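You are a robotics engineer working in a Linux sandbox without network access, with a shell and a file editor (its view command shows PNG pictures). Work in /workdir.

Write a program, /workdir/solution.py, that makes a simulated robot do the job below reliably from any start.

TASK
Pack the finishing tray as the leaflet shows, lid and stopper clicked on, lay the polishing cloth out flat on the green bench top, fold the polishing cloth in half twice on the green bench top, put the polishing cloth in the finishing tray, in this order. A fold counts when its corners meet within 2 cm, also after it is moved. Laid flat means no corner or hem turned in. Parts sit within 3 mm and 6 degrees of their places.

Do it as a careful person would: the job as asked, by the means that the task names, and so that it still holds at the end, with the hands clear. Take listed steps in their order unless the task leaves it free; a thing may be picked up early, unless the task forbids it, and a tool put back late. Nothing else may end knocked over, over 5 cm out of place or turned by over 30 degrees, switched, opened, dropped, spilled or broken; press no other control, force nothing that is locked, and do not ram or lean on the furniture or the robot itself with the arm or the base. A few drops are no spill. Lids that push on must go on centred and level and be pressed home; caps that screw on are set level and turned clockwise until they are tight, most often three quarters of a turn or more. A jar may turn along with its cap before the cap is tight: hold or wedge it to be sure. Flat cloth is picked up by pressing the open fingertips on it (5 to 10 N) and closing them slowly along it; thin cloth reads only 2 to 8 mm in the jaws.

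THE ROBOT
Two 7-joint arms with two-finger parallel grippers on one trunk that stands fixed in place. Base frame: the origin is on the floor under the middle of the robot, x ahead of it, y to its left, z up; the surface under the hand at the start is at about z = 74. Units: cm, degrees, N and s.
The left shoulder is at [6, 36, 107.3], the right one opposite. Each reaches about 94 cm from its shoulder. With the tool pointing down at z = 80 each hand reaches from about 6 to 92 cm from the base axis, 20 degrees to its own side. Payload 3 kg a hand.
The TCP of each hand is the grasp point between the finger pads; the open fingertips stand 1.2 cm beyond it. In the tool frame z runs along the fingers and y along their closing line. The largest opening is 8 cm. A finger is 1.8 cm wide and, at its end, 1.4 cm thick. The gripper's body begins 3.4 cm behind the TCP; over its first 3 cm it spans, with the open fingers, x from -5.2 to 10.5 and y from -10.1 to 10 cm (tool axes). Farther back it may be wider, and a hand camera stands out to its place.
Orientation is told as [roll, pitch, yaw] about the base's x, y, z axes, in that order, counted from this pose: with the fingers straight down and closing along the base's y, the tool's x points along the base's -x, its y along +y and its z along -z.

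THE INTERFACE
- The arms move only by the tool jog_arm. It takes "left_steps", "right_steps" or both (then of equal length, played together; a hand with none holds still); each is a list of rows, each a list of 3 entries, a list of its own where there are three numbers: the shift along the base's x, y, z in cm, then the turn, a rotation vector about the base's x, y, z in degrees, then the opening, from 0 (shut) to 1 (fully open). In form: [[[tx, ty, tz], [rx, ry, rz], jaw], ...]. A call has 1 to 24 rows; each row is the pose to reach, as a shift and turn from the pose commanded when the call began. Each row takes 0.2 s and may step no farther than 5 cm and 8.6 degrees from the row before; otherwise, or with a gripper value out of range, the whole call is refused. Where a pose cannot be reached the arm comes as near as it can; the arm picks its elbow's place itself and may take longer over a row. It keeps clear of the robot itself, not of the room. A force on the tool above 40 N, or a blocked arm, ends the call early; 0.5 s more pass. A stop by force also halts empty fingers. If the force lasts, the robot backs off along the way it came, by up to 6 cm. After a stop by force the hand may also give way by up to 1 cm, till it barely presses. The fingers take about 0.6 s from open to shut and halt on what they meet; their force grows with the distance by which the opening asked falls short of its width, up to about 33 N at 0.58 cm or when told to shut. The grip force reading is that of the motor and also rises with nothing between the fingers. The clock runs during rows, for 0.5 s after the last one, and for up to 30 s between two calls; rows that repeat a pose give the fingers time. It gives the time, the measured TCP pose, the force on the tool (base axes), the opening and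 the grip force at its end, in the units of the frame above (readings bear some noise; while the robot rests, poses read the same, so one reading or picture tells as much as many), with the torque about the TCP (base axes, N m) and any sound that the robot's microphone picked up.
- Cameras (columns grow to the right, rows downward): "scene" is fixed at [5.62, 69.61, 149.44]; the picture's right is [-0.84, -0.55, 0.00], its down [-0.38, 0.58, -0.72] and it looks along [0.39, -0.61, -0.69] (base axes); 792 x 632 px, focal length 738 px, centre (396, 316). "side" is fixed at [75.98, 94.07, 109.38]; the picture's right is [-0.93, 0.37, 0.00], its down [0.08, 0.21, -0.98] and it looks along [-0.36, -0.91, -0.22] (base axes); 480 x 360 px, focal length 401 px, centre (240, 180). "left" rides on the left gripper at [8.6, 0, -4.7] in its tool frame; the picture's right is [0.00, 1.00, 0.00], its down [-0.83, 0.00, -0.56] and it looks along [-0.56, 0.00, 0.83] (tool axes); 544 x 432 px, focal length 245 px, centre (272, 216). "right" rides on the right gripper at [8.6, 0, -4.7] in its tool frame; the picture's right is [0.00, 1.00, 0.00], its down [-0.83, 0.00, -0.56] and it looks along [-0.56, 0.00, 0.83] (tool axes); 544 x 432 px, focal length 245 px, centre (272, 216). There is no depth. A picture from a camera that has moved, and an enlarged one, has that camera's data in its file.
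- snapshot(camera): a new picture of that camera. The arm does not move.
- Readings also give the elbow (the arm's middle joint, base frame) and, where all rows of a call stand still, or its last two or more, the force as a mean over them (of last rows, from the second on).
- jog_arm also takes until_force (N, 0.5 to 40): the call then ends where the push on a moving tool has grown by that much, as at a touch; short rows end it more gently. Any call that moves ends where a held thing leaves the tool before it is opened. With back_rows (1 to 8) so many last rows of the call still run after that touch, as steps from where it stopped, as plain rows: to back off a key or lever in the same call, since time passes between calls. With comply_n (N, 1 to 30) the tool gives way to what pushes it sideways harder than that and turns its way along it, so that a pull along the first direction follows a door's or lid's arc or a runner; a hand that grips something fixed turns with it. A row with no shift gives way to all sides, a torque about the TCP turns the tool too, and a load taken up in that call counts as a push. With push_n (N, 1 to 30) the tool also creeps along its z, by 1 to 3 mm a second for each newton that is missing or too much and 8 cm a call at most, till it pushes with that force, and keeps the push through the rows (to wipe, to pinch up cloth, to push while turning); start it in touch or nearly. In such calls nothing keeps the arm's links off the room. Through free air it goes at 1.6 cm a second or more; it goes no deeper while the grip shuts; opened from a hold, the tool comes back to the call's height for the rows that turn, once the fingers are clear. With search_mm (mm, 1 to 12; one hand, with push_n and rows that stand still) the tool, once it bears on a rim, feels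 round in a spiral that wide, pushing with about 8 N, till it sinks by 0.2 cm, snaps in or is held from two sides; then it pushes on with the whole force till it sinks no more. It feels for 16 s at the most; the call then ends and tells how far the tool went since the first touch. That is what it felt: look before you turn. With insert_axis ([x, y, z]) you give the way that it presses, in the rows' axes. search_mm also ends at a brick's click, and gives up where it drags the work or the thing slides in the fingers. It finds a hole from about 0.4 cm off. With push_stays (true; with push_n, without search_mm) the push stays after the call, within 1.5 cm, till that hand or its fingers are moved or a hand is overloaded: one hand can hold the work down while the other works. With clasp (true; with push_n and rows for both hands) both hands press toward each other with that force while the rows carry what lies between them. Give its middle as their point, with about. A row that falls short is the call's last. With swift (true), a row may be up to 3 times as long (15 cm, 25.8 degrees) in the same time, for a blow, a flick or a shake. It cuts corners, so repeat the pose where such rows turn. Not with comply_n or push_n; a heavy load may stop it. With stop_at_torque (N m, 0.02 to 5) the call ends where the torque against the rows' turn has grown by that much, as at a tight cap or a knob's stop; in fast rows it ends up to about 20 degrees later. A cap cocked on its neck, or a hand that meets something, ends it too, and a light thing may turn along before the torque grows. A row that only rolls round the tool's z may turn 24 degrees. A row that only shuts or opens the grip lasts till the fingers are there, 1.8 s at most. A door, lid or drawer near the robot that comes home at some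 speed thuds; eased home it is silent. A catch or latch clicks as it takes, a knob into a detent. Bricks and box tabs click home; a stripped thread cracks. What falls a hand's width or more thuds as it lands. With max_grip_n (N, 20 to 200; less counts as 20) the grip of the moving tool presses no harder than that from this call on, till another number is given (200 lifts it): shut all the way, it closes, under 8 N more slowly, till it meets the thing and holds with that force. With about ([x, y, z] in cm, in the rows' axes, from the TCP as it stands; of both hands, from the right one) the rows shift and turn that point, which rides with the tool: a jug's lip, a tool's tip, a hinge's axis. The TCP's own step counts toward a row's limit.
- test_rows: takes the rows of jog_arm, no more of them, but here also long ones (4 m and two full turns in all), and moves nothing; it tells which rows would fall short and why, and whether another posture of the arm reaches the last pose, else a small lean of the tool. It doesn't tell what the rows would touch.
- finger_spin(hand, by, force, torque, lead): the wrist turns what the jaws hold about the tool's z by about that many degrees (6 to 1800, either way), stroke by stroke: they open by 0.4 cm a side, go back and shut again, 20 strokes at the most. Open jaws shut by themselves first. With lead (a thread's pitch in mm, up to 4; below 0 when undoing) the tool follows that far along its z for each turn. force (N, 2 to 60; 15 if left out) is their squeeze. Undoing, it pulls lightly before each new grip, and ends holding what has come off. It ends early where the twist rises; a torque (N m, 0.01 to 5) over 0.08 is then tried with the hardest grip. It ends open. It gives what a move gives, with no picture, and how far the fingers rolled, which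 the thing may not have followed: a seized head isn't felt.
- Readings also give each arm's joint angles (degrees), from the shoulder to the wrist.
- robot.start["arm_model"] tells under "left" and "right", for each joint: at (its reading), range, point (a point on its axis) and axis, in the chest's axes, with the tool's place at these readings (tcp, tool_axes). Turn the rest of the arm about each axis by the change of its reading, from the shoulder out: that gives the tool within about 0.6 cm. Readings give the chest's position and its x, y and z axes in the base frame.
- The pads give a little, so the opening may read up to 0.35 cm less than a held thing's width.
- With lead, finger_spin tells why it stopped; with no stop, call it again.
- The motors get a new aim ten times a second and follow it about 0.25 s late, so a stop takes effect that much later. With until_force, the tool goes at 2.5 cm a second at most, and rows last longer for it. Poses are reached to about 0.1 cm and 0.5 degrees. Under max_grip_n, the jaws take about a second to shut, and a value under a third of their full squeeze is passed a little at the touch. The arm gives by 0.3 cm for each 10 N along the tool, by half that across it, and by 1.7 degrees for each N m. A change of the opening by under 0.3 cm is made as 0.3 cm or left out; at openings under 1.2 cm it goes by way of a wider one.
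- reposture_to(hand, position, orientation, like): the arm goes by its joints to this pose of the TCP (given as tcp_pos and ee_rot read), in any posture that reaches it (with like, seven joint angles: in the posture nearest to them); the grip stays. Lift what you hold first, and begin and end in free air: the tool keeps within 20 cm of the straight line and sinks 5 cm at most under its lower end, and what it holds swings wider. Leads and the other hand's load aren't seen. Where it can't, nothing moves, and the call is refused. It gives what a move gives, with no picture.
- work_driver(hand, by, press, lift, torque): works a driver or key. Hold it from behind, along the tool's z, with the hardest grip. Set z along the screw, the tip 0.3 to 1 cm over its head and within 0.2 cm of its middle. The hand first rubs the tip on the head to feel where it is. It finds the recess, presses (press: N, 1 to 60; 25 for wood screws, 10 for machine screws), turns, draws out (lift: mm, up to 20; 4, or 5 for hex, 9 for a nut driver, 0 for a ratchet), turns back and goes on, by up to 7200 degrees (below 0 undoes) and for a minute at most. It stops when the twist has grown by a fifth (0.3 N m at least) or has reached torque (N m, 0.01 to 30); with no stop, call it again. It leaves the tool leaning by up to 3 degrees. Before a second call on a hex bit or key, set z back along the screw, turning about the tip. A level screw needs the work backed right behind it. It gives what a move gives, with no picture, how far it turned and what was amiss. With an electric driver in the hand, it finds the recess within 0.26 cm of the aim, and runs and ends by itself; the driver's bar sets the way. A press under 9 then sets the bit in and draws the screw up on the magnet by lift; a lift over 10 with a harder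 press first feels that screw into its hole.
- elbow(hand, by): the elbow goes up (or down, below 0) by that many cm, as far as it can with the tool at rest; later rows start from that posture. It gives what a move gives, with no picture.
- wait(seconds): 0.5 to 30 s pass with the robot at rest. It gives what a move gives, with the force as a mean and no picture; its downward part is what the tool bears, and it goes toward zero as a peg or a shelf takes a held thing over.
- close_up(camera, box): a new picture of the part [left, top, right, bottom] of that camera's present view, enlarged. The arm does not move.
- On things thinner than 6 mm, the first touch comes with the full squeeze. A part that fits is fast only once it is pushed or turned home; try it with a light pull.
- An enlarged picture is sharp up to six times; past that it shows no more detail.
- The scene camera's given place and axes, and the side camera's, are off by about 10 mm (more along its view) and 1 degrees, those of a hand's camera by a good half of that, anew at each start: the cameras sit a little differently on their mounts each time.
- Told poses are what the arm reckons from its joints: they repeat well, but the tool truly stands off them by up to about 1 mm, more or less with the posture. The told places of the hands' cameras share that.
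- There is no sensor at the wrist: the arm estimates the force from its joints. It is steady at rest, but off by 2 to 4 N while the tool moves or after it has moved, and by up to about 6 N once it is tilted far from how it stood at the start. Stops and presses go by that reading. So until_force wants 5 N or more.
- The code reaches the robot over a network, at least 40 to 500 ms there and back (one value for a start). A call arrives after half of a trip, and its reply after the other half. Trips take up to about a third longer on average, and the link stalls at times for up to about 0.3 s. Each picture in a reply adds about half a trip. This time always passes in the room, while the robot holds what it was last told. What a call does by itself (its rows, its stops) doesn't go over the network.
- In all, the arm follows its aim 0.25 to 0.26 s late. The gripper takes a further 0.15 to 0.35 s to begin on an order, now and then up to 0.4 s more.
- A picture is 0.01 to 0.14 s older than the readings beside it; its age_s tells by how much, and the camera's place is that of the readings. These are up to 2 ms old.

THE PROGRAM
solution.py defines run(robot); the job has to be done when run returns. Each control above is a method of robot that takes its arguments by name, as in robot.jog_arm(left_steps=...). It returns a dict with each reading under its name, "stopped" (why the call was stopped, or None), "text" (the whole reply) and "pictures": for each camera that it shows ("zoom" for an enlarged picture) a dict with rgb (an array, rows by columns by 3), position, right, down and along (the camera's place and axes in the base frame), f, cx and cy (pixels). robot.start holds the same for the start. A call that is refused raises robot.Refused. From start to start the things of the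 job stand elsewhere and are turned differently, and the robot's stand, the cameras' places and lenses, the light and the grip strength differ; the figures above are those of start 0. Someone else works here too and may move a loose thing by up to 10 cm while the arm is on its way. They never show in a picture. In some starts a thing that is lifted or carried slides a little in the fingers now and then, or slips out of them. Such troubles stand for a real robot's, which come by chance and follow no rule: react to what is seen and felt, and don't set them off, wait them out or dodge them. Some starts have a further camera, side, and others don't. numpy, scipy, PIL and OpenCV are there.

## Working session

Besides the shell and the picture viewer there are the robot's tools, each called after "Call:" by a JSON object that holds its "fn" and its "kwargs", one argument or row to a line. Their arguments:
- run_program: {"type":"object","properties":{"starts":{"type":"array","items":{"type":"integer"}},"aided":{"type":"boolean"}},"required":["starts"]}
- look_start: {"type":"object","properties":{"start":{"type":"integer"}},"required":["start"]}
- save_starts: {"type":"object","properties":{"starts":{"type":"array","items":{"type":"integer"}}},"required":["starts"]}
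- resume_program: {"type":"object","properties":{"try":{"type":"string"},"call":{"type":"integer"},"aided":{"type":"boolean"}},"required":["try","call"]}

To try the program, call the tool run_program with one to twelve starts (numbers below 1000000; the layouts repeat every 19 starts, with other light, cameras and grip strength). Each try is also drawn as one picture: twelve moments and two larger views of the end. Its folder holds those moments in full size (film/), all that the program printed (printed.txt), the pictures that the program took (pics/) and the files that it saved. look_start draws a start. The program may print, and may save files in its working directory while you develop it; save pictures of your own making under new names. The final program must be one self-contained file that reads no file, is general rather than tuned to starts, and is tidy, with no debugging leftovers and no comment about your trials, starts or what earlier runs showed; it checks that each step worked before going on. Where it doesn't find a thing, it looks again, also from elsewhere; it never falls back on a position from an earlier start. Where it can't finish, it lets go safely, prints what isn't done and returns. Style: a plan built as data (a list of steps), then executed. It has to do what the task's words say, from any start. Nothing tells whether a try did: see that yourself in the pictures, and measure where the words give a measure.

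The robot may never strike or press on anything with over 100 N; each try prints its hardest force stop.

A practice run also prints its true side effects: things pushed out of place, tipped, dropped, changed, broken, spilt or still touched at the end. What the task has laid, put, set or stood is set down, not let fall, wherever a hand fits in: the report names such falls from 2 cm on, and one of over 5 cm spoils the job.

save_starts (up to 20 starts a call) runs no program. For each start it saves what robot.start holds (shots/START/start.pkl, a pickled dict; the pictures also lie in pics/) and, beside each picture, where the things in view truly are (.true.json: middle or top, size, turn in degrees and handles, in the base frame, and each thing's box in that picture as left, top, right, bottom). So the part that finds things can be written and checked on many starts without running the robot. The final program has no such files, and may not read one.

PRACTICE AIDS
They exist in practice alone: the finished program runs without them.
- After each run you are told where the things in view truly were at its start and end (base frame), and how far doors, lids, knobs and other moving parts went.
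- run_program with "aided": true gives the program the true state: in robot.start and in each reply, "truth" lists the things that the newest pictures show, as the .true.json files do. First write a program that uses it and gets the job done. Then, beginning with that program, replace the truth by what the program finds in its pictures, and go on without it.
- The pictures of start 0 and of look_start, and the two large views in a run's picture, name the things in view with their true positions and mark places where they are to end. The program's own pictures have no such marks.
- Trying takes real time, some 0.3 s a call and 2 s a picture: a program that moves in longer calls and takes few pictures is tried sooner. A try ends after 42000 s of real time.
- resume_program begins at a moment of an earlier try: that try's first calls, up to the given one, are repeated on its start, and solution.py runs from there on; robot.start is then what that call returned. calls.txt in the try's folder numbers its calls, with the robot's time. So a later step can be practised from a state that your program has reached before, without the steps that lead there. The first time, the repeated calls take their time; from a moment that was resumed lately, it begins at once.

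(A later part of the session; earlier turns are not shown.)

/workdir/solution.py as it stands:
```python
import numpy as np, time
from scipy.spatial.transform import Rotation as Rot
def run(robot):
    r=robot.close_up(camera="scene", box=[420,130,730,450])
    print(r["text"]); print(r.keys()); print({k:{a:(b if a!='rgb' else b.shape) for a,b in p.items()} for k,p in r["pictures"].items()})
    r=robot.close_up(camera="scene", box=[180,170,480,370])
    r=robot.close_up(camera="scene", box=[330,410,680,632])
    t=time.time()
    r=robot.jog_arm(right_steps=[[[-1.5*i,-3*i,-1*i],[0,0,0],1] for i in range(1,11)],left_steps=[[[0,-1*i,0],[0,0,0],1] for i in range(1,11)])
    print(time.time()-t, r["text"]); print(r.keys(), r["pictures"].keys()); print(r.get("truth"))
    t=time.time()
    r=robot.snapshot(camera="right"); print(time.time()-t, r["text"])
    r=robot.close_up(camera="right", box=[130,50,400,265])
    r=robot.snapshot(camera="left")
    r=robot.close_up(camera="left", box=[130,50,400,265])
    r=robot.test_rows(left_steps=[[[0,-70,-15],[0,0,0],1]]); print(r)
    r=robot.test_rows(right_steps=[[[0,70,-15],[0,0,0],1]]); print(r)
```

```bash
cd /workdir; ls -R runs; cat runs/002_start2/calls.txt; cut -c1-900 runs/002_start2/printed.txt; cat runs/002_start2/pics/*zoom.json | head -c 1500
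```

```text
runs:
002_start2

runs/002_start2:
calls.txt
film
film.png
pics
printed.txt
solution.py

runs/002_start2/film:
00_0s.png
01_0s.png
02_0s.png
03_0s.png
04_0s.png
05_0s.png
06_4s.png
07_4s.png
08_4s.png
09_4s.png
10_4s.png
11_4s.png

runs/002_start2/pics:
000_left.json
000_left.png
000_right.json
000_right.png
000_scene.json
000_scene.png
000_side.json
000_side.png
001_zoom.json
001_zoom.png
002_zoom.json
002_zoom.png
003_zoom.json
003_zoom.png
005_right.json
005_right.png
006_zoom.json
006_zoom.png
007_left.json
007_left.png
008_zoom.json
008_zoom.png
1 0.1 s close_up
2 0.3 s close_up
3 0.5 s close_up
4 3.1 s jog_arm
5 3.3 s snapshot
6 3.5 s close_up
7 3.6 s snapshot
8 3.8 s close_up
9 4.0 s test_rows
10 4.1 s test_rows
1.98 times; it has an f, cx and cy of its own
dict_keys(['stopped', 'text', '1.98 times; it has an f, cx and cy of its own', 'truth', 'pictures'])
{'zoom': {'position': array([ 14.48, -77.69, 150.36]), 'right': array([ 0.9033, -0.4289,  0.    ]), 'down': array([-0.2523, -0.5313, -0.8087]), 'along': array([ 0.3469,  0.7305, -0.5882]), 'f': 1535.2, 'cx': 42.5, 'cy': 367.4, 'age_s': 0.041, 'rgb': (632, 792, 3)}}
1.5248966217041016 time_s: 3.1
left_tcp_pos: [45.11, 34.73, 99.96]
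left_ee_rot: [0.0, 0.0, 0.0]
left_wrist_force: [0.5, 1.4, -1.0]
left_torque: [0.0, -0.1, 0.06]
left_grip_width: 7.99
left_grasp_force: 0.1
left_joint angles: [-7.6, -22.0, 9.6, 152.8, 4.7, 49.0, -1.7]
left_elbow: [1.9, 34.09, 139.6]
right_tcp_pos: [44.17, -30.46, 98.73]
right_ee_rot: [0.0, -0.1, 0.3]
right_wrist_force: [-0.3, -0.1, -0.5]
right_torque: [-0.1, 0.07, -0.09]
right_grip_width: 7.99
right_grasp_force: 0.1
right_joint angles: [15.4, -21.6, -7.4, 154.7, -3.7, 46.7, 10.7]
right_elbow: [2.42, -38.1, 139.69]
left joints allow a turn about the tool's z of: [250.0, -160.0]
right joints allow a turn about the tool's z of: [150.0, -260.0]
chest position: [0.01, 0.02, 107.29]
chest axes: [[1.0, -0.0001, -0.0001], [0.0001, 1.0, -0.0001], [0.0001, 0.0001, 1.0]]
dict_keys(['stopped', 'text', 'time_s', 'left_tcp_pos', 'left_ee_rot', 'left_wrist_force', 'left_torque', 'left_grip_width', 'left_grasp_force', 'left_joint angles', 'left_elbow', 'right_tcp_pos', 'right_ee_rot', 'right_wrist_force', 'right_torque', 'right_grip_width', 'right_grasp_force', 'right_joint angles', 'right_elbow', "left joints allow a turn about the tool's z of", "right joints allow a turn about the tool's z of", 'chest position', 'chest axes', 'truth', 'pictures']) dict_keys([])
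[{'name': 'wax tin', 'centre': [40.1, 36.7, 76.0], 'size': [5.2, 5.2, 4.0], 'yaw': -25.0, 'tilt': 0, 'foot_top_z': [74.0, 78.0]}, {'name': 'teak oil bottle', 'centre': [66.0, 49.0, 78.1], 'size': [3.7, 3.7, 8.2], 'yaw': 96.0, 'tilt': 0, 'foot_top_z': [74.0, 82.2]}, {'name': 'cork rubbing block', 'centre': [61.5, 20.6, 75.8], 'size': [4.0, 5.6, 3.6], 'yaw': 120.0, 'tilt': 0, 'foot_top_z': [74.0, 77.6]}, {'name': 'wax tin lid', 'centre': [49.4, 39.3, 74.6], 'size': [5.8, 5.8, 1.3], 'yaw': -59.0, 'tilt': 0, 'foot_top_z': [74.0, 75.3]}, {'name': 'bottle stopper', 'centre': [46.2, 15.9, 75.2], 'size': [2.4, 2.4, 2.4], 'yaw': -52.0, 'tilt': 0, 'foot_top_z': [74.0, 76.4]}, {'name': 'polishing cloth', 'centre': [70.7, 36.4, 75.8], 'corners': [[80.8, 38.2, 74.1], [63.3, 44.0, 75.6], [58.7, 35.1, 75.8], [78.2, 29.2, 74.6]], 'top_z': 79.7, 'own_corners': [[63.7, 42.3, 74.1], [58.7, 35.1, 75.8], [78
0.49864673614501953 taken
{'stopped': None, 'text': 'left hand would fall short: row 1 (row 1: the arm would meet the other arm; short by 20.3 cm and 0.0 degrees; no clear posture reaches the last pose from here)', 'left hand would fall short': 'row 1 (row 1: the arm would meet the other arm; short by 20.3 cm and 0.0 degrees; no clear posture reaches the last pose from here)', 'truth': [{'name': 'wax tin', 'centre': [40.1, 36.7, 76.0], 'size': [5.2, 5.2, 4.0], 'yaw': -25.0, 'tilt': 0, 'foot_top_z': [74.0, 78.0]}, {'name': 'teak oil bottle', 'centre': [66.0, 49.0, 78.1], 'size': [3.7, 3.7, 8.2], 'yaw': 96.0, 'tilt': 0, 'foot_top_z': [74.0, 82.2]}, {'name': 'cork rubbing block', 'centre': [61.5, 20.6, 75.8], 'size': [4.0, 5.6, 3.6], 'yaw': 120.0, 'tilt': 0, 'foot_top_z': [74.0, 77.6]}, {'name': 'wax tin lid', 'centre': [49.4, 39.3, 74.6], 'size': [5.8, 5.8, 1.3], 'yaw': -59.0, 'tilt': 0, 'foot_top_z':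 [74.0, 75.3]}
{'stopped': None, 'text': 'right hand would fall short: row 1 (row 1: the arm would meet the other arm; short by 20.3 cm and 0.0 degrees; no clear posture reaches the last pose from here)', 'right hand would fall short': 'row 1 (row 1: the arm would meet the other arm; short by 20.3 cm and 0.0 degrees; no clear posture reaches the last pose from here)', 'truth': [{'name': 'wax tin', 'centre': [40.1, 36.7, 76.0], 'size': [5.2, 5.2, 4.0], 'yaw': -25.0, 'tilt': 0, 'foot_top_z': [74.0, 78.0]}, {'name': 'teak oil bottle', 'centre': [66.0, 49.0, 78.1], 'size': [3.7, 3.7, 8.2], 'yaw': 96.0, 'tilt': 0, 'foot_top_z': [74.0, 82.2]}, {'name': 'cork rubbing block', 'centre': [61.5, 20.6, 75.8], 'size': [4.0, 5.6, 3.6], 'yaw': 120.0, 'tilt': 0, 'foot_top_z': [74.0, 77.6]}, {'name': 'wax tin lid', 'centre': [49.4, 39.3, 74.6], 'size': [5.8, 5.8, 1.3], 'yaw': -59.0, 'tilt': 0, 'foot_top_z': [74.0, 75.3
{"position": [14.48, -77.69, 150.36], "right": [0.9033, -0.4289, 0.0], "down": [-0.2523, -0.5313, -0.8087], "along": [0.3469, 0.7305, -0.5882], "f": 1535.2, "cx": 42.5, "cy": 367.4, "age_s": 0.041}{"position": [14.48, -77.69, 150.36], "right": [0.9033, -0.4289, 0.0], "down": [-0.2523, -0.5313, -0.8087], "along": [0.3469, 0.7305, -0.5882], "f": 2052.1, "cx": 570.2, "cy": 437.4, "age_s": 0.045}{"position": [14.48, -77.69, 150.36], "right": [0.9033, -0.4289, 0.0], "down": [-0.2523, -0.5313, -0.8087], "along": [0.3469, 0.7305, -0.5882], "f": 1758.9, "cx": 149.3, "cy": -83.1, "age_s": 0.035}{"position": [35.57, -30.38, 103.42], "right": [-0.0044, 1.0, -0.0023], "down": [0.826, 0.0049, 0.5635], "along": [0.5635, 0.0006, -0.826], "f": 491.6, "cx": 286.1, "cy": 333.5, "age_s": 0.029}{"position": [36.53, 34.8, 104.63], "right": [0.0001, 1.0, -0.0009], "down": [0.8263, 0.0004, 0.5633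], "along": [0.5633, -0.0008, -0.8263], "f": 491.6, "cx": 286.1, "cy": 333.5, "age_s": 0.017}
```

View /workdir/runs/002_start2/pics/001_zoom.png

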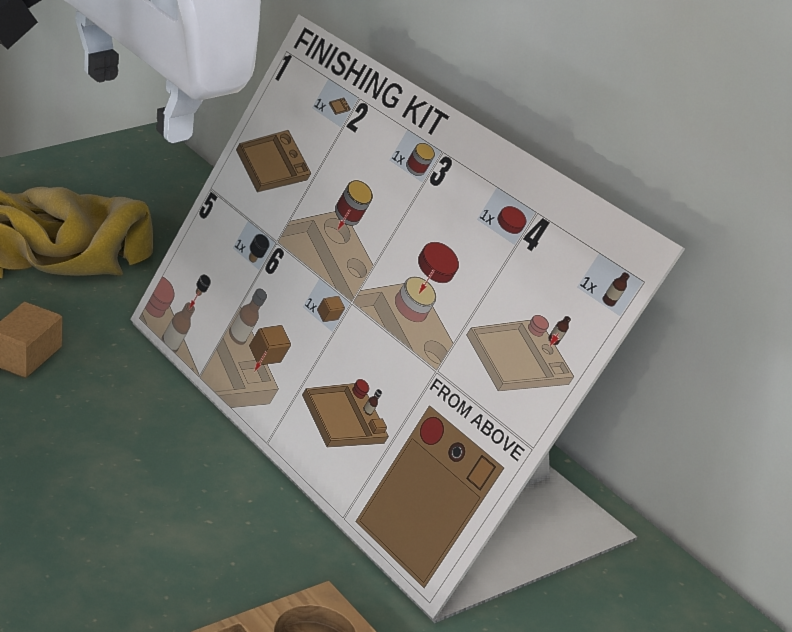

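View /workdir/runs/002_start2/pics/002_zoom.png

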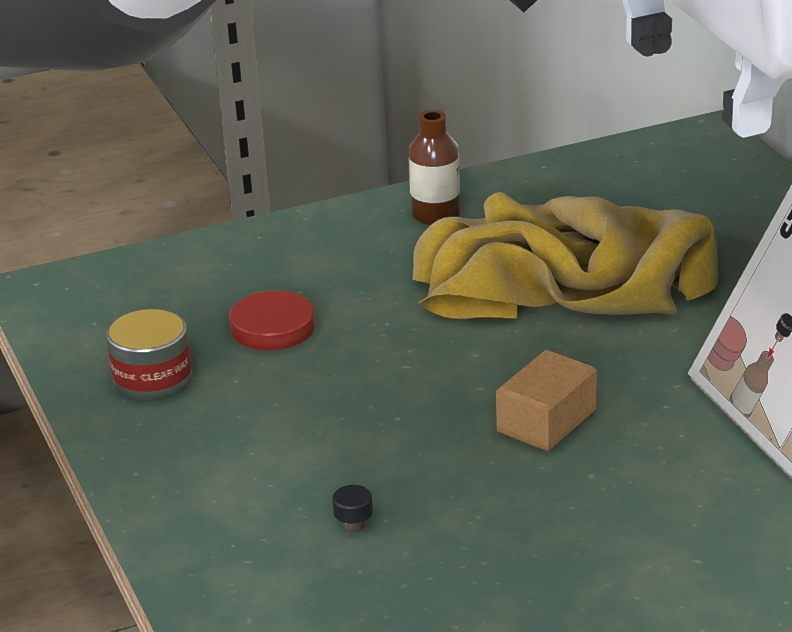

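View /workdir/runs/002_start2/film.png

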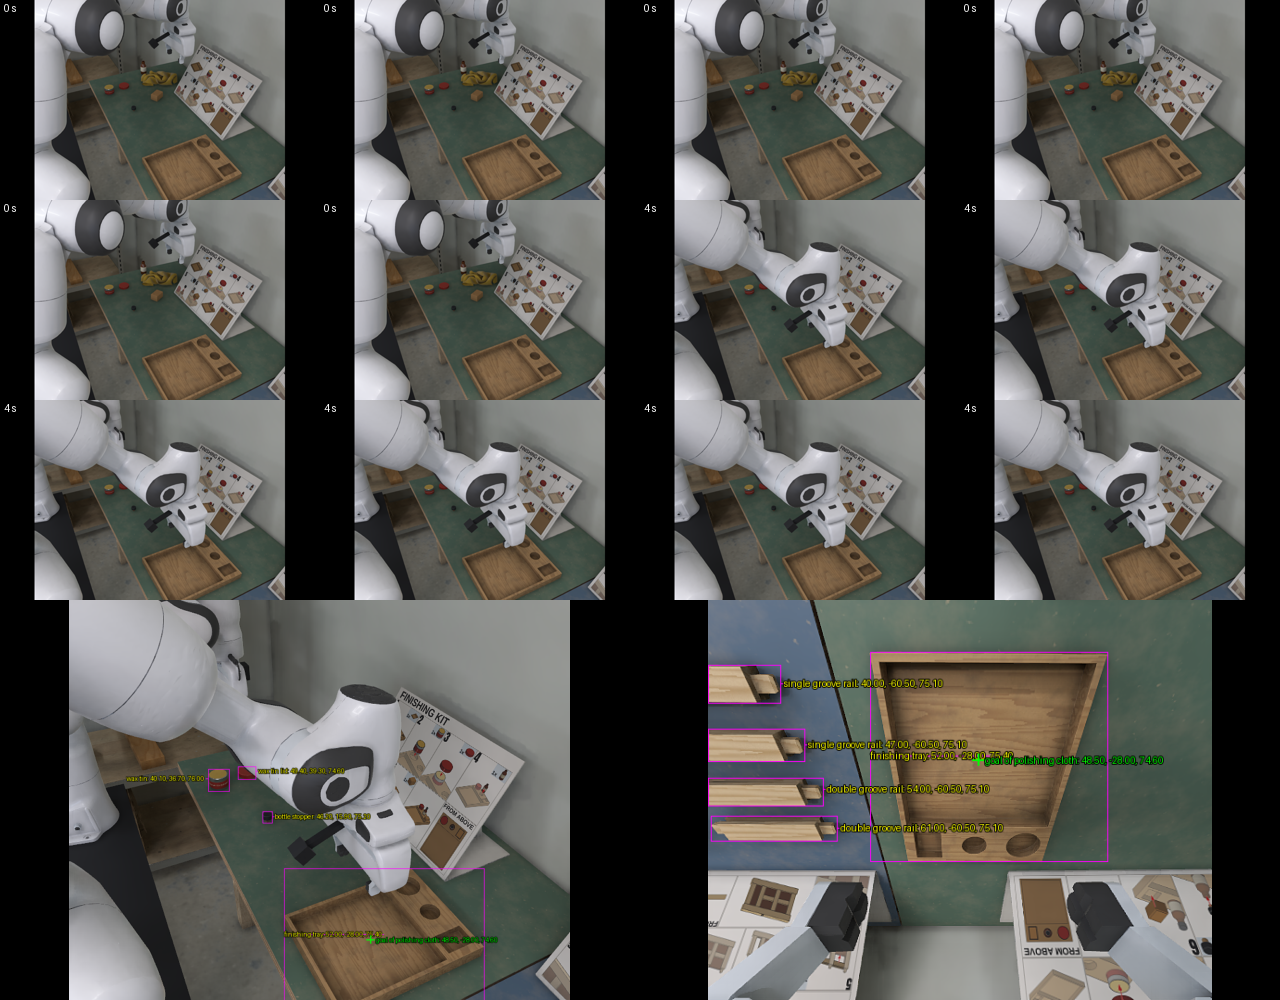

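View /workdir/runs/002_start2/pics/005_right.png

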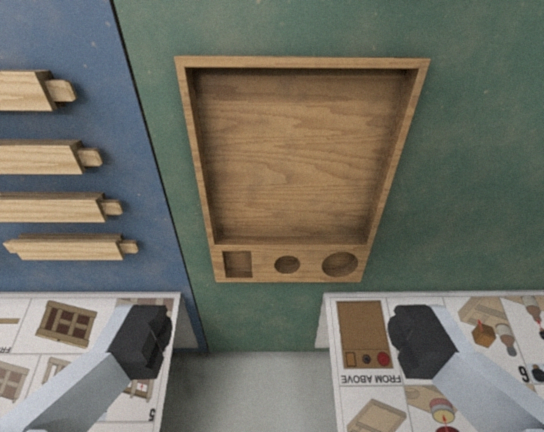

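View /workdir/runs/002_start2/pics/008_zoom.png

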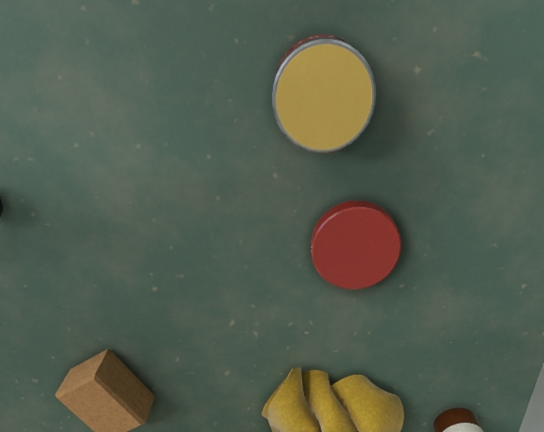

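```bash
mkdir -p /workdir/src /workdir/exp; cd /workdir; cat > src/a_head.py <<'EOF'
import numpy as np
import cv2
from scipy import ndimage, optimize
from scipy.spatial.transform import Rotation, Slerp

HANDS = ("left", "right")
BENCH_Z = 74.0
TIP = 1.2
FULL_OPEN = 8.0
TOOL_DOWN = np.diag([-1.0, 1.0, -1.0])
CAMERA_IN_TOOL = np.array([8.6, 0.0, -4.7])
UP = np.array([0.0, 0.0, 1.0])


class Trouble(Exception):
    """A step could not be carried out."""


def unit(v):
    v = np.asarray(v, float)
    return v / max(np.linalg.norm(v), 1e-9)


def at(xy, z):
    return np.array([xy[0], xy[1], z], float)


def heading(deg):
    return np.array([np.cos(np.radians(deg)), np.sin(np.radians(deg))])


def bearing(v):
    return np.degrees(np.arctan2(v[1], v[0]))


def wrap(deg, period=360.0):
    return (deg + period / 2) % period - period / 2


def turn(axis, deg):
    return Rotation.from_rotvec(unit(axis) * np.radians(deg)).as_matrix()


def tool(yaw=0.0, pitch=0.0, roll=0.0):
    """Tool axes; a positive pitch swings the fingers toward the camera's side."""
    return Rotation.from_euler("xyz", [roll, pitch, yaw], degrees=True).as_matrix() @ TOOL_DOWN
EOF
cat > src/b_rig.py <<'EOF'


# ---------------------------------------------------------------- cameras

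class View:
    """A picture together with the place and axes of the camera that took it."""

    def __init__(self, picture, correction=None):
        self.rgb = np.ascontiguousarray(picture["rgb"])
        self.f = float(picture["f"])
        self.centre = np.array([picture["cx"], picture["cy"]], float) - 0.5
        self.told_pos = np.array(picture["position"], float)
        told = np.column_stack([picture["right"], picture["down"], picture["along"]])
        self.told_axes = Rotation.from_matrix(told).as_matrix()
        self.correct(np.zeros(6) if correction is None else correction)

    def correct(self, correction):
        self.pos = self.told_pos + self.told_axes @ correction[:3]
        self.axes = self.told_axes @ Rotation.from_rotvec(np.radians(correction[3:6])).as_matrix()

    def project(self, points):
        local = (np.asarray(points, float) - self.pos) @ self.axes
        return self.centre + self.f * local[..., :2] / np.maximum(local[..., 2:], 1e-3)

    def rays(self, pixels):
        flat = (np.asarray(pixels, float) - self.centre) / self.f
        return np.concatenate([flat, np.ones(flat.shape[:-1] + (1,))], -1) @ self.axes.T

    def on_plane(self, pixels, z):
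        rays = self.rays(pixels)
        return self.pos + rays * ((z - self.pos[2]) / np.minimum(rays[..., 2:], -1e-3))

    def sample(self, image, points, border=0):
        px = np.clip(self.project(points), -1e4, 1e4).astype(np.float32)
        flat = px.reshape(-1, px.shape[-2], 2)
        out = cv2.remap(image, flat[..., 0], flat[..., 1], cv2.INTER_LINEAR,
                        borderMode=cv2.BORDER_CONSTANT, borderValue=border)
        return out.reshape(px.shape[:-1] + image.shape[2:])


class Grid:
    """A level raster over the bench: rows run along the base's x, columns along its y."""

    def __init__(self, low, high, cell):
        self.low, self.cell = np.array(low, float), cell
        self.shape = tuple(np.ceil((np.array(high) - self.low) / cell).astype(int) + 1)

    def points(self, z):
        return self.world(np.moveaxis(np.indices(self.shape), 0, -1), z)

    def world(self, cells, z=None):
        xy = self.low + self.cell * np.asarray(cells, float)
        return xy if z is None else np.concatenate([xy, np.full(xy.shape[:-1] + (1,), z)], -1)

    def cells(self, xy):
        return (np.asarray(xy, float)[..., :2] - self.low) / self.cell


# ---------------------------------------------------------------- arms

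class Rig:
    """The two arms and their cameras, driven by poses in the base frame."""

    def __init__(self, robot):
        self.robot = robot
        self.state = dict(robot.start)
        self.jaw = {h: min(1.0, self.width(h) / FULL_OPEN) for h in HANDS}
        self.correction = {}

    def call(self, name, **arguments):
        reply = getattr(self.robot, name)(**arguments)
        if "left_tcp_pos" in reply:
            self.state = reply
        return reply

    def pos(self, hand):
        return np.array(self.state[hand + "_tcp_pos"], float)

    def axes(self, hand):
        roll, pitch, yaw = self.state[hand + "_ee_rot"]
        return tool(yaw, pitch, roll)

    def width(self, hand):
        return self.state[hand + "_grip_width"]

    def force(self, hand):
        return np.array(self.state[hand + "_wrist_force"], float)

    def rows(self, paths, step, swing):
        """Rows for {hand: [(position, axes, opening), ...]}; None keeps a part of the pose."""
        now = {h: (self.pos(h), self.axes(h), self.jaw[h]) for h in paths}
        origin = dict(now)
        rows = {h: [] for h in paths}
        for leg in zip(*paths.values()):
            goal = {h: tuple(old if new is None else new for old, new in zip(now[h], pose))
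                    for h, pose in zip(paths, leg)}
            spin = {h: Rotation.from_matrix(goal[h][1] @ now[h][1].T).as_rotvec() for h in paths}
            count = max(max(np.linalg.norm(goal[h][0] - now[h][0]) / step,
                            np.degrees(np.linalg.norm(spin[h])) / swing) for h in paths)
            count = max(1, int(np.ceil(count - 1e-6)))
            for h in paths:
                for share in np.arange(1, count + 1) / count:
                    rows[h].append((now[h][0] + share * (goal[h][0] - now[h][0]),
                                    Rotation.from_rotvec(share * spin[h]).as_matrix() @ now[h][1],
                                    now[h][2] + share * (goal[h][2] - now[h][2])))
            now = goal
        return origin, rows

    def follow(self, paths, step=4.0, swing=8.0, **options):
        """Move the hands together through their waypoints; ends early where a call is stopped."""
        origin, rows = self.rows(paths, step, swing)
        total = len(next(iter(rows.values())))
        size = int(np.ceil(total / np.ceil(total / 21)))
        for first in range(0, total, size):
            steps = {}
            for h in paths:
                chunk = rows[h][first:first + size]
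                steps[h + "_steps"] = [
                    [(p - origin[h][0]).tolist(),
                     Rotation.from_matrix(axes @ origin[h][1].T).as_rotvec(degrees=True).tolist(),
                     float(np.clip(jaw, 0, 1))] for p, axes, jaw in chunk]
                origin[h] = chunk[-1]
                self.jaw[h] = chunk[-1][2]
            reply = self.call("jog_arm", **steps, **options)
            if reply["stopped"]:
                break
        return reply

    def move(self, hand, position=None, axes=None, jaw=None, **options):
        return self.follow({hand: [(position, axes, jaw)]}, **options)

    def look(self, camera):
        picture = self.call("snapshot", camera=camera)["pictures"][camera]
        return View(picture, self.correction.get(camera))

    def zoom(self, camera, box):
        picture = self.call("close_up", camera=camera, box=[int(round(b)) for b in box])["pictures"]["zoom"]
        return View(picture, self.correction.get(camera))
EOF
cat > build.sh <<'EOF'
#!/bin/bash
# usage: build.sh [experiment file]
cd /workdir
cat src/[a-y]_*.py > solution.py
if [ -n "$1" ]; then cat exp/common.py "$1" >> solution.py; else cat src/z_*.py >> solution.py; fi
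python3 -m py_compile solution.py && wc -l solution.py
EOF
chmod +x build.sh
cat > exp/common.py <<'EOF'


import pickle, time, os
def truth(rig, name, key="centre"):
    for t in rig.last_truth[::-1]:
        if t["name"] == name and key in t: return t
_call = Rig.call
def _logged(self, name, **a):
    t0 = time.time()
    r = _call(self, name, **a)
    self.n = getattr(self, "n", 0) + 1
    if "truth" in r:
        self.last_truth = getattr(self, "last_truth", list(self.robot.start.get("truth", []))) 
        keep = {(t["name"], "top" in t): t for t in self.last_truth + r["truth"]}
        self.last_truth = list(keep.values())
    if name not in ("snapshot", "close_up", "test_rows"):
        hs = [h for h in HANDS if h + "_steps" in a or a.get("hand") == h] or HANDS
        extra = {k: v for k, v in r.items() if not k.startswith(("left_", "right_", "chest", "left joints", "right joints")) and k not in ("text", "truth", "pictures", "time_s", "stopped")}
        print("   #%d %s t=%.1f (%.1fs)" % (self.n, name, r.get("time_s", 0), time.time() - t0),
              *["%s %s %s w%.2f F%s" % (h[0], r[h + "_tcp_pos"], r[h + "_ee_rot"], r[h + "_grip_width"], r[h + "_wrist_force"]) for h in hs],
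              r["stopped"] or "", extra or "")
    return r
Rig.call = _logged
def dump(name, obj):
    pickle.dump(obj, open(name + ".pkl", "wb"))
def raw(view):
    return dict(rgb=view.rgb, f=view.f, cx=view.centre[0] + .5, cy=view.centre[1] + .5, position=view.told_pos,
                right=view.told_axes[:, 0], down=view.told_axes[:, 1], along=view.told_axes[:, 2])
EOF
cat > exp/e1.py <<'EOF'
def aim_pose(target, dist, yaw, pitch):
    A = tool(yaw, pitch)
    along = A @ unit([-0.5628, 0, 0.8266])
    return np.array(target) - along * dist - A @ CAMERA_IN_TOOL, A
def run(robot):
    print(os.getcwd(), os.listdir('.'))
    rig = Rig(robot); rig.last_truth = robot.start["truth"]
    tray = np.array(truth(rig, "finishing tray", "top")["top"])
    data = {"truth": rig.last_truth, "left": [], "right": [], "tray": []}
    L = np.array([tray[0] + 3, 25, 74.]); R = np.array([tray[0]+3, tray[1] + 18, 74.])
    for yaw, pitch, dist in [(0, 20, 34), (-70, 0, 30), (0, -10, 30), (70, 15, 28)]:
        pl = aim_pose(L, dist, yaw, pitch); pr = aim_pose(R, dist, yaw, pitch)
        rig.follow({"left": [(*pl, 1)], "right": [(*pr, 1)]})
        for h in HANDS:
            data[h].append(raw(rig.look(h)))
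            data[h].append(raw(rig.zoom(h, [136, 60, 408, 276])))
    P = tray + [14.5, 0, 2.2]
    for yaw, pitch, dist in [(0, 0, 22), (0, 30, 30), (90, 0, 22)]:
        rig.move("right", *aim_pose(P, dist, yaw, pitch))
        data["tray"].append(raw(rig.look("right")))
        data["tray"].append(raw(rig.zoom("right", [136, 108, 408, 324])))
    data["scene"] = raw(rig.look("scene"))
    dump("cal", data)
EOF
./build.sh exp/e1.py
```

```text
235 solution.py
```

Call:
{"fn": "run_program", "kwargs": {
  "starts": [0,2,10,11],
  "aided": true
}}

```text
start 0: the program ran to its end; ended at 19 s after 30 calls; force stops 0; side effects: none; picture: runs/003_start0/film.png
truly, at the start (base frame, cm): wax tin middle [37.1, 35.8, 76.0], turned -122.0 degrees; teak oil bottle middle [62.5, 32.5, 78.1], turned 125.0 degrees; cork rubbing block middle [49.5, 9.6, 75.8], turned -16.0 degrees; wax tin lid middle [39.0, 20.8, 74.6], turned 173.0 degrees; bottle stopper middle [46.8, 15.8, 75.2], turned 102.0 degrees; polishing cloth middle [69.9, 19.3, 75.8], its own corners [[64.9, 27.5, 74.2], [57.7, 20.6, 74.1], [79.7, 15.6, 74.1], [72.0, 25.3, 74.1]], 27% lying open; green bench top top [58.5, -10.0, 74.0], turned -90.0 degrees; finishing tray top [43.5, -43.0, 74.6], turned -90.0 degrees; leaflet middle [74.0, -16.7, 87.3], turned -91.0 degrees; finishing tray middle [47.0, -43.0, 75.4], turned -90.0 degrees
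truly, at the end (base frame, cm): wax tin middle [37.1, 35.8, 76.0], turned -122.0 degrees; teak oil bottle middle [62.5, 32.5, 78.1], turned 125.0 degrees; cork rubbing block middle [49.5, 9.6, 75.8], turned -16.0 degrees; wax tin lid middle [39.0, 20.8, 74.6], turned 173.0 degrees; bottle stopper middle [46.8, 15.8, 75.2], turned 102.0 degrees; polishing cloth middle [69.9, 19.3, 75.8], its own corners [[64.9, 27.5, 74.2], [57.7, 20.6, 74.1], [79.7, 15.6, 74.1], [72.0, 25.3, 74.1]], 27% lying open; green bench top top [58.5, -10.0, 74.0], turned -90.0 degrees; finishing tray top [43.5, -43.0, 74.6], turned -90.0 degrees; finishing tray middle [47.0, -43.0, 75.4], turned -90.0 degrees; double groove rail middle [56.0, -75.5, 75.1], turned 0.0 degrees; double groove rail middle [49.0, -75.5, 75.1], turned 0.0 degrees; leaflet middle [74.0, -16.7, 87.3], turned -91.0 degrees; single groove rail middle [42.0, -75.5, 75.1], turned 0.0 degrees; single groove rail middle [35.0, -75.5, 75.1], turned 0.0 degrees; leaflet middle [77.4, -83.0, 87.3], turned -90.0 degrees
/workdir/runs/003_start0 ['.link', 'solution.py', 'printed.txt', 'pics']
   #1 jog_arm t=1.7 (1.0s) l [44.61, 25.05, 99.6] [0.0, 20.2, -0.1] w8.00 F[-1.0, 1.0, 0.2] r [44.61, -25.05, 99.58] [-0.1, 20.1, -0.1] w8.00 F[0.5, 1.2, -1.1]  
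   #6 jog_arm t=4.7 (1.6s) l [43.65, 32.69, 94.14] [0.3, -0.2, -70.3] w8.00 F[0.2, 1.1, 0.6] r [43.62, -17.11, 94.15] [0.1, -0.4, -70.1] w8.00 F[-0.3, -1.2, 0.0]  
   #11 jog_arm t=7.9 (1.7s) l [34.85, 25.11, 92.2] [-0.2, -10.1, 0.5] w8.00 F[-1.0, 0.4, 0.3] r [34.85, -24.99, 92.32] [0.0, -9.8, 0.2] w8.00 F[0.9, -0.6, 0.8]  
   #16 jog_arm t=11.0 (1.7s) l [45.8, 22.95, 93.8] [-0.1, 15.1, 69.8] w8.00 F[-0.8, 0.5, -1.0] r [45.84, -27.03, 93.63] [0.0, 15.1, 70.0] w8.00 F[-1.5, 0.4, 0.0]  
   #21 jog_arm t=14.0 (1.6s) r [54.19, -43.03, 90.27] [-0.3, 0.0, 0.0] w8.00 F[-1.1, 1.2, 1.0]  
   #24 jog_arm t=15.6 (0.9s) r [60.8, -43.03, 98.45] [0.0, 29.8, -0.1] w8.00 F[1.0, 0.1, -0.2]  
   #27 jog_arm t=18.8 (1.8s) r [58.1, -46.65, 90.31] [0.2, 0.3, 90.2] w8.00 F[0.7, -0.5, -0.8]

start 2: the program ran to its end; ended at 22 s after 30 calls; force stops 0; side effects: none; picture: runs/003_start2/film.png
truly, at the start (base frame, cm): wax tin middle [40.1, 36.7, 76.0], turned -25.0 degrees; teak oil bottle middle [66.0, 49.0, 78.1], turned 96.0 degrees; cork rubbing block middle [61.5, 20.6, 75.8], turned 120.0 degrees; wax tin lid middle [49.4, 39.3, 74.6], turned -59.0 degrees; bottle stopper middle [46.2, 15.9, 75.2], turned -52.0 degrees; polishing cloth middle [70.7, 36.4, 75.8], its own corners [[63.7, 42.3, 74.1], [58.7, 35.1, 75.8], [78.6, 32.0, 74.0], [72.4, 45.9, 74.1]], 24% lying open; green bench top top [63.5, 5.0, 74.0], turned -90.0 degrees; finishing tray top [48.5, -28.0, 74.6], turned -90.0 degrees; leaflet middle [82.1, 0.1, 87.3], turned -89.0 degrees; finishing tray middle [52.0, -28.0, 75.4], turned -90.0 degrees
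truly, at the end (base frame, cm): wax tin middle [40.1, 36.7, 76.0], turned -25.0 degrees; teak oil bottle middle [66.0, 49.0, 78.1], turned 96.0 degrees; cork rubbing block middle [61.5, 20.6, 75.8], turned 120.0 degrees; wax tin lid middle [49.4, 39.3, 74.6], turned -59.0 degrees; bottle stopper middle [46.2, 15.9, 75.2], turned -52.0 degrees; polishing cloth middle [70.7, 36.4, 75.8], its own corners [[63.7, 42.3, 74.1], [58.7, 35.1, 75.8], [78.6, 32.0, 74.0], [72.4, 45.9, 74.1]], 24% lying open; green bench top top [63.5, 5.0, 74.0], turned -90.0 degrees; finishing tray top [48.5, -28.0, 74.6], turned -90.0 degrees; finishing tray middle [52.0, -28.0, 75.4], turned -90.0 degrees; double groove rail middle [61.0, -60.5, 75.1], turned 0.0 degrees; double groove rail middle [54.0, -60.5, 75.1], turned 0.0 degrees; single groove rail middle [47.0, -60.5, 75.1], turned 0.0 degrees; leaflet middle [82.1, 0.1, 87.3], turned -89.0 degrees; single groove rail middle [40.0, -60.5, 75.1], turned 0.0 degrees; leaflet middle [82.4, -68.0, 87.3], turned -90.0 degrees
/workdir/runs/003_start2 ['.link', 'solution.py', 'printed.txt', 'pics']
   #1 jog_arm t=2.5 (1.6s) l [49.53, 25.09, 99.6] [-0.2, 19.8, -0.1] w7.99 F[-1.1, -1.4, -1.1] r [49.61, -9.95, 99.64] [0.1, 20.1, 0.0] w7.99 F[-1.2, 0.1, -0.8]  
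   #6 jog_arm t=6.8 (2.0s) l [48.78, 32.66, 94.11] [0.2, 0.2, -69.8] w7.99 F[0.6, 0.4, -1.6] r [48.69, -2.31, 94.02] [0.0, -0.1, -69.9] w7.99 F[-1.3, 0.2, -1.4]  
   #11 jog_arm t=10.0 (1.5s) l [39.78, 25.05, 92.35] [0.2, -10.2, -0.3] w7.99 F[0.3, -2.2, -1.9] r [39.83, -10.02, 92.4] [-0.1, -10.0, 0.0] w7.99 F[1.4, 0.7, -0.4]  
   #16 jog_arm t=13.5 (1.8s) l [50.74, 22.94, 93.67] [-0.2, 15.4, 70.2] w7.99 F[-1.4, -0.6, -1.4] r [50.76, -12.0, 93.68] [0.1, 15.1, 70.0] w7.99 F[-0.9, -0.4, -1.3]  
   #21 jog_arm t=16.7 (1.5s) r [59.26, -28.03, 90.36] [0.0, -0.2, -0.1] w7.99 F[0.7, 0.6, -0.6]  
   #24 jog_arm t=18.6 (1.0s) r [65.85, -27.97, 98.25] [-0.2, 30.2, 0.1] w7.99 F[-2.9, 0.8, -1.8]  
   #27 jog_arm t=21.9 (1.9s) r [63.0, -31.77, 90.29] [0.0, -0.2, 90.0] w7.99 F[0.0, 0.4, 0.6]

start 10: the program ran to its end; ended at 24 s after 30 calls; force stops 0; side effects: none; picture: runs/003_start10/film.png
truly, at the start (base frame, cm): wax tin middle [36.2, 40.7, 76.0], turned 96.0 degrees; teak oil bottle middle [27.4, 34.9, 78.1], turned 171.0 degrees; cork rubbing block middle [33.9, 2.5, 75.8], turned 162.0 degrees; wax tin lid middle [37.2, 13.6, 74.6], turned -70.0 degrees; bottle stopper middle [27.2, 15.5, 75.2], turned 50.0 degrees; polishing cloth middle [64.7, 24.9, 76.0], its own corners [[59.7, 30.5, 74.1], [53.0, 23.3, 74.5], [71.5, 25.0, 74.1], [72.9, 33.8, 74.1]], 25% lying open; green bench top top [53.5, -5.0, 74.0], turned -90.0 degrees; finishing tray top [38.5, -38.0, 74.6], turned -90.0 degrees; leaflet middle [72.4, -13.3, 87.3], turned -92.0 degrees; finishing tray middle [42.0, -38.0, 75.4], turned -90.0 degrees
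truly, at the end (base frame, cm): wax tin middle [36.2, 40.7, 76.0], turned 96.0 degrees; teak oil bottle middle [27.4, 34.9, 78.1], turned 171.0 degrees; cork rubbing block middle [33.9, 2.5, 75.8], turned 162.0 degrees; wax tin lid middle [37.2, 13.6, 74.6], turned -70.0 degrees; bottle stopper middle [27.2, 15.5, 75.2], turned 50.0 degrees; polishing cloth middle [64.7, 24.9, 76.0], its own corners [[59.7, 30.5, 74.1], [53.0, 23.3, 74.5], [71.5, 25.0, 74.1], [72.9, 33.8, 74.1]], 25% lying open; green bench top top [53.5, -5.0, 74.0], turned -90.0 degrees; finishing tray top [38.5, -38.0, 74.6], turned -90.0 degrees; finishing tray middle [42.0, -38.0, 75.4], turned -90.0 degrees; double groove rail middle [51.0, -70.5, 75.1], turned 0.0 degrees; double groove rail middle [44.0, -70.5, 75.1], turned 0.0 degrees; leaflet middle [72.4, -13.3, 87.3], turned -92.0 degrees; single groove rail middle [37.0, -70.5, 75.1], turned 0.0 degrees; single groove rail middle [30.0, -70.5, 75.1], turned 0.0 degrees; leaflet middle [72.4, -78.0, 87.3], turned -90.0 degrees
/workdir/runs/003_start10 ['.link', 'solution.py', 'printed.txt', 'pics']
   #1 jog_arm t=1.7 (1.1s) l [39.55, 24.95, 99.64] [0.0, 20.0, -0.1] w8.00 F[0.9, -0.3, -0.7] r [39.57, -19.96, 99.64] [-0.1, 20.1, -0.2] w8.00 F[1.1, -1.6, 0.8]  
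   #6 jog_arm t=5.5 (1.8s) l [38.68, 32.83, 94.06] [0.1, 0.2, -70.0] w8.00 F[-0.4, -0.5, 0.0] r [38.69, -12.25, 94.03] [0.0, 0.0, -69.7] w8.00 F[1.5, -0.6, 0.4]  
   #11 jog_arm t=9.6 (2.0s) l [32.38, 27.08, 92.86] [1.3, -7.6, -18.9] w8.00 F[1.9, -2.1, 0.9] r [31.86, -18.3, 92.72] [1.3, -7.9, -15.7] w8.00 F[0.8, -0.9, 0.3]  {'left hand out of reach, approached as far as the arm can': 'row 7 (row 7: joint 2, 4 at its end (1 is at the shoulder); short by 0.7 cm and 3.0 degrees)'}
   #16 jog_arm t=13.7 (2.0s) l [40.84, 23.0, 93.69] [-0.2, 15.3, 70.1] w8.00 F[-1.2, -0.3, 0.8] r [40.71, -22.04, 93.7] [0.0, 15.1, 70.2] w8.00 F[0.8, -0.4, -0.1]  
   #21 jog_arm t=17.2 (1.6s) r [49.29, -38.03, 90.29] [-0.2, 0.0, -0.4] w8.00 F[1.0, 0.4, 0.8]  
   #24 jog_arm t=19.4 (1.0s) r [55.78, -37.94, 98.38] [0.4, 29.9, 0.3] w8.00 F[2.1, -1.8, 0.9]  
   #27 jog_arm t=22.9 (1.9s) r [53.1, -41.79, 90.34] [-0.1, -0.1, 89.9] w8.00 F[1.5, -0.6, -0.1]

start 11: the program ran to its end; ended at 18 s after 30 calls; force stops 0; side effects: none; picture: runs/003_start11/film.png
truly, at the start (base frame, cm): wax tin middle [35.5, 15.5, 76.0], turned 169.0 degrees; teak oil bottle middle [33.9, 34.9, 78.1], turned 60.0 degrees; cork rubbing block middle [34.9, 26.1, 75.8], turned -53.0 degrees; wax tin lid middle [35.6, -1.7, 74.6], turned 20.0 degrees; bottle stopper middle [24.4, 19.5, 75.2], turned -44.0 degrees; polishing cloth middle [60.5, 25.8, 76.0], its own corners [[54.6, 33.9, 74.1], [47.8, 25.2, 75.2], [70.7, 24.0, 74.1], [64.3, 33.4, 74.1]], 25% lying open; green bench top top [48.5, -5.0, 74.0], turned -90.0 degrees; finishing tray top [33.5, -38.0, 74.6], turned -90.0 degrees; leaflet middle [64.7, -12.7, 87.3], turned -93.0 degrees; finishing tray middle [37.0, -38.0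, 75.4], turned -90.0 degrees
truly, at the end (base frame, cm): wax tin middle [35.5, 15.5, 76.0], turned 169.0 degrees; teak oil bottle middle [33.9, 34.9, 78.1], turned 60.0 degrees; cork rubbing block middle [34.9, 26.1, 75.8], turned -53.0 degrees; wax tin lid middle [35.6, -1.7, 74.6], turned 20.0 degrees; bottle stopper middle [24.4, 19.5, 75.2], turned -44.0 degrees; polishing cloth middle [60.5, 25.8, 76.0], its own corners [[54.6, 33.9, 74.1], [47.8, 25.2, 75.2], [70.7, 24.0, 74.1], [64.3, 33.4, 74.1]], 25% lying open; green bench top top [48.5, -5.0, 74.0], turned -90.0 degrees; finishing tray top [33.5, -38.0, 74.6], turned -90.0 degrees; finishing tray middle [37.0, -38.0, 75.4], turned -90.0 degrees; double groove rail middle [46.0, -70.5, 75.1], turned 0.0 degrees; double groove rail middle [39.0, -70.5, 75.1], turned 0.0 degrees; leaflet middle [64.7, -12.7, 87.3], turned -93.0 degrees; single groove rail middle [32.0, -70.5, 75.1], turned 0.0 degrees; leaflet middle [67.4, -78.0, 87.3], turned -90.0 degrees
/workdir/runs/003_start11 ['.link', 'solution.py', 'printed.txt', 'pics']
   #1 jog_arm t=1.8 (1.1s) l [34.59, 25.04, 99.59] [0.2, 19.8, 0.2] w7.99 F[0.0, 1.9, 0.3] r [34.59, -19.95, 99.61] [0.2, 20.1, 0.0] w7.99 F[1.3, 0.2, 1.0]  
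   #6 jog_arm t=4.9 (1.7s) l [33.65, 32.8, 94.13] [-0.1, -0.1, -70.4] w7.99 F[-1.1, 0.8, 1.5] r [33.67, -12.21, 94.07] [-0.3, -0.2, -69.8] w7.99 F[2.0, -0.3, 0.9]  
   #11 jog_arm t=6.2 (0.8s) l [32.14, 31.29, 93.78] [0.8, -1.6, -57.7] w7.99 F[0.3, 2.3, -0.4] r [31.75, -13.92, 93.72] [1.3, -2.1, -54.5] w7.99 F[1.5, -0.6, 1.1]  {'left hand out of reach, approached as far as the arm can': "row 2 (row 2: the arm would meet the robot's body; short by 0.5 cm and 3.0 degrees)"}
   #16 jog_arm t=10.6 (2.4s) l [35.71, 23.04, 93.65] [0.2, 15.1, 70.3] w7.99 F[0.7, 1.7, 1.1] r [35.75, -22.01, 93.68] [-0.2, 14.8, 70.1] w7.99 F[-1.1, 1.9, 0.1]  
   #21 jog_arm t=13.3 (1.5s) r [44.27, -38.05, 90.25] [-0.1, 0.2, -0.1] w7.99 F[0.0, 2.0, 0.5]  
   #24 jog_arm t=14.8 (0.9s) r [50.79, -38.01, 98.37] [-0.2, 29.7, -0.2] w7.99 F[-0.4, 1.0, -0.5]  
   #27 jog_arm t=17.9 (1.8s) r [48.08, -41.8, 90.27] [0.0, 0.3, 90.3] w7.99 F[0.8, -0.3, 1.7]
```

```bash
cd /workdir; sed -i 's/        print("   #%d %s/        log("   #%d %s/' exp/common.py; cat >> exp/common.py <<'EOF'
_logf = open("log.txt", "a")
def log(*a):
    print(*a, file=_logf, flush=True)
EOF
cat > dev.py <<'EOF'
import glob, pickle, json, sys, os
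_src = "".join(open(f).read() for f in sorted(glob.glob('/workdir/src/[a-y]_*.py')))
exec(compile(_src, 'lib', 'exec'))
np.set_printoptions(precision=2, suppress=True, linewidth=160)
def save(name, im): cv2.imwrite('/workdir/v/%s.png' % name, im[:, :, ::-1] if im.ndim == 3 else im)
def tile(ims, n, size=None):
    ims = [np.dstack([i]*3) if i.ndim == 2 else i for i in ims]
    if size: ims = [cv2.resize(i, size, interpolation=cv2.INTER_AREA) for i in ims]
    H = max(i.shape[0] for i in ims); W = max(i.shape[1] for i in ims)
    ims = [np.pad(i, ((0, H - i.shape[0]), (0, W - i.shape[1]), (0, 0))) for i in ims]
    while len(ims) % n: ims.append(ims[0] * 0)
    return np.vstack([np.hstack(ims[k:k + n]) for k in range(0, len(ims), n)])
def loadpic(path):
    p = json.load(open(path.replace('.png', '.json'))); p['rgb'] = cv2.imread(path)[:, :, ::-1].copy(); return p
EOF
python3 -c "
from dev import *
d=pickle.load(open('runs/003_start10/cal.pkl','rb'))
save('a',tile([p['rgb'] for p in d['tray']]+[d['left'][i]['rgb'] for i in (0,1,3)],3))
"
```

```text
(no output)
```

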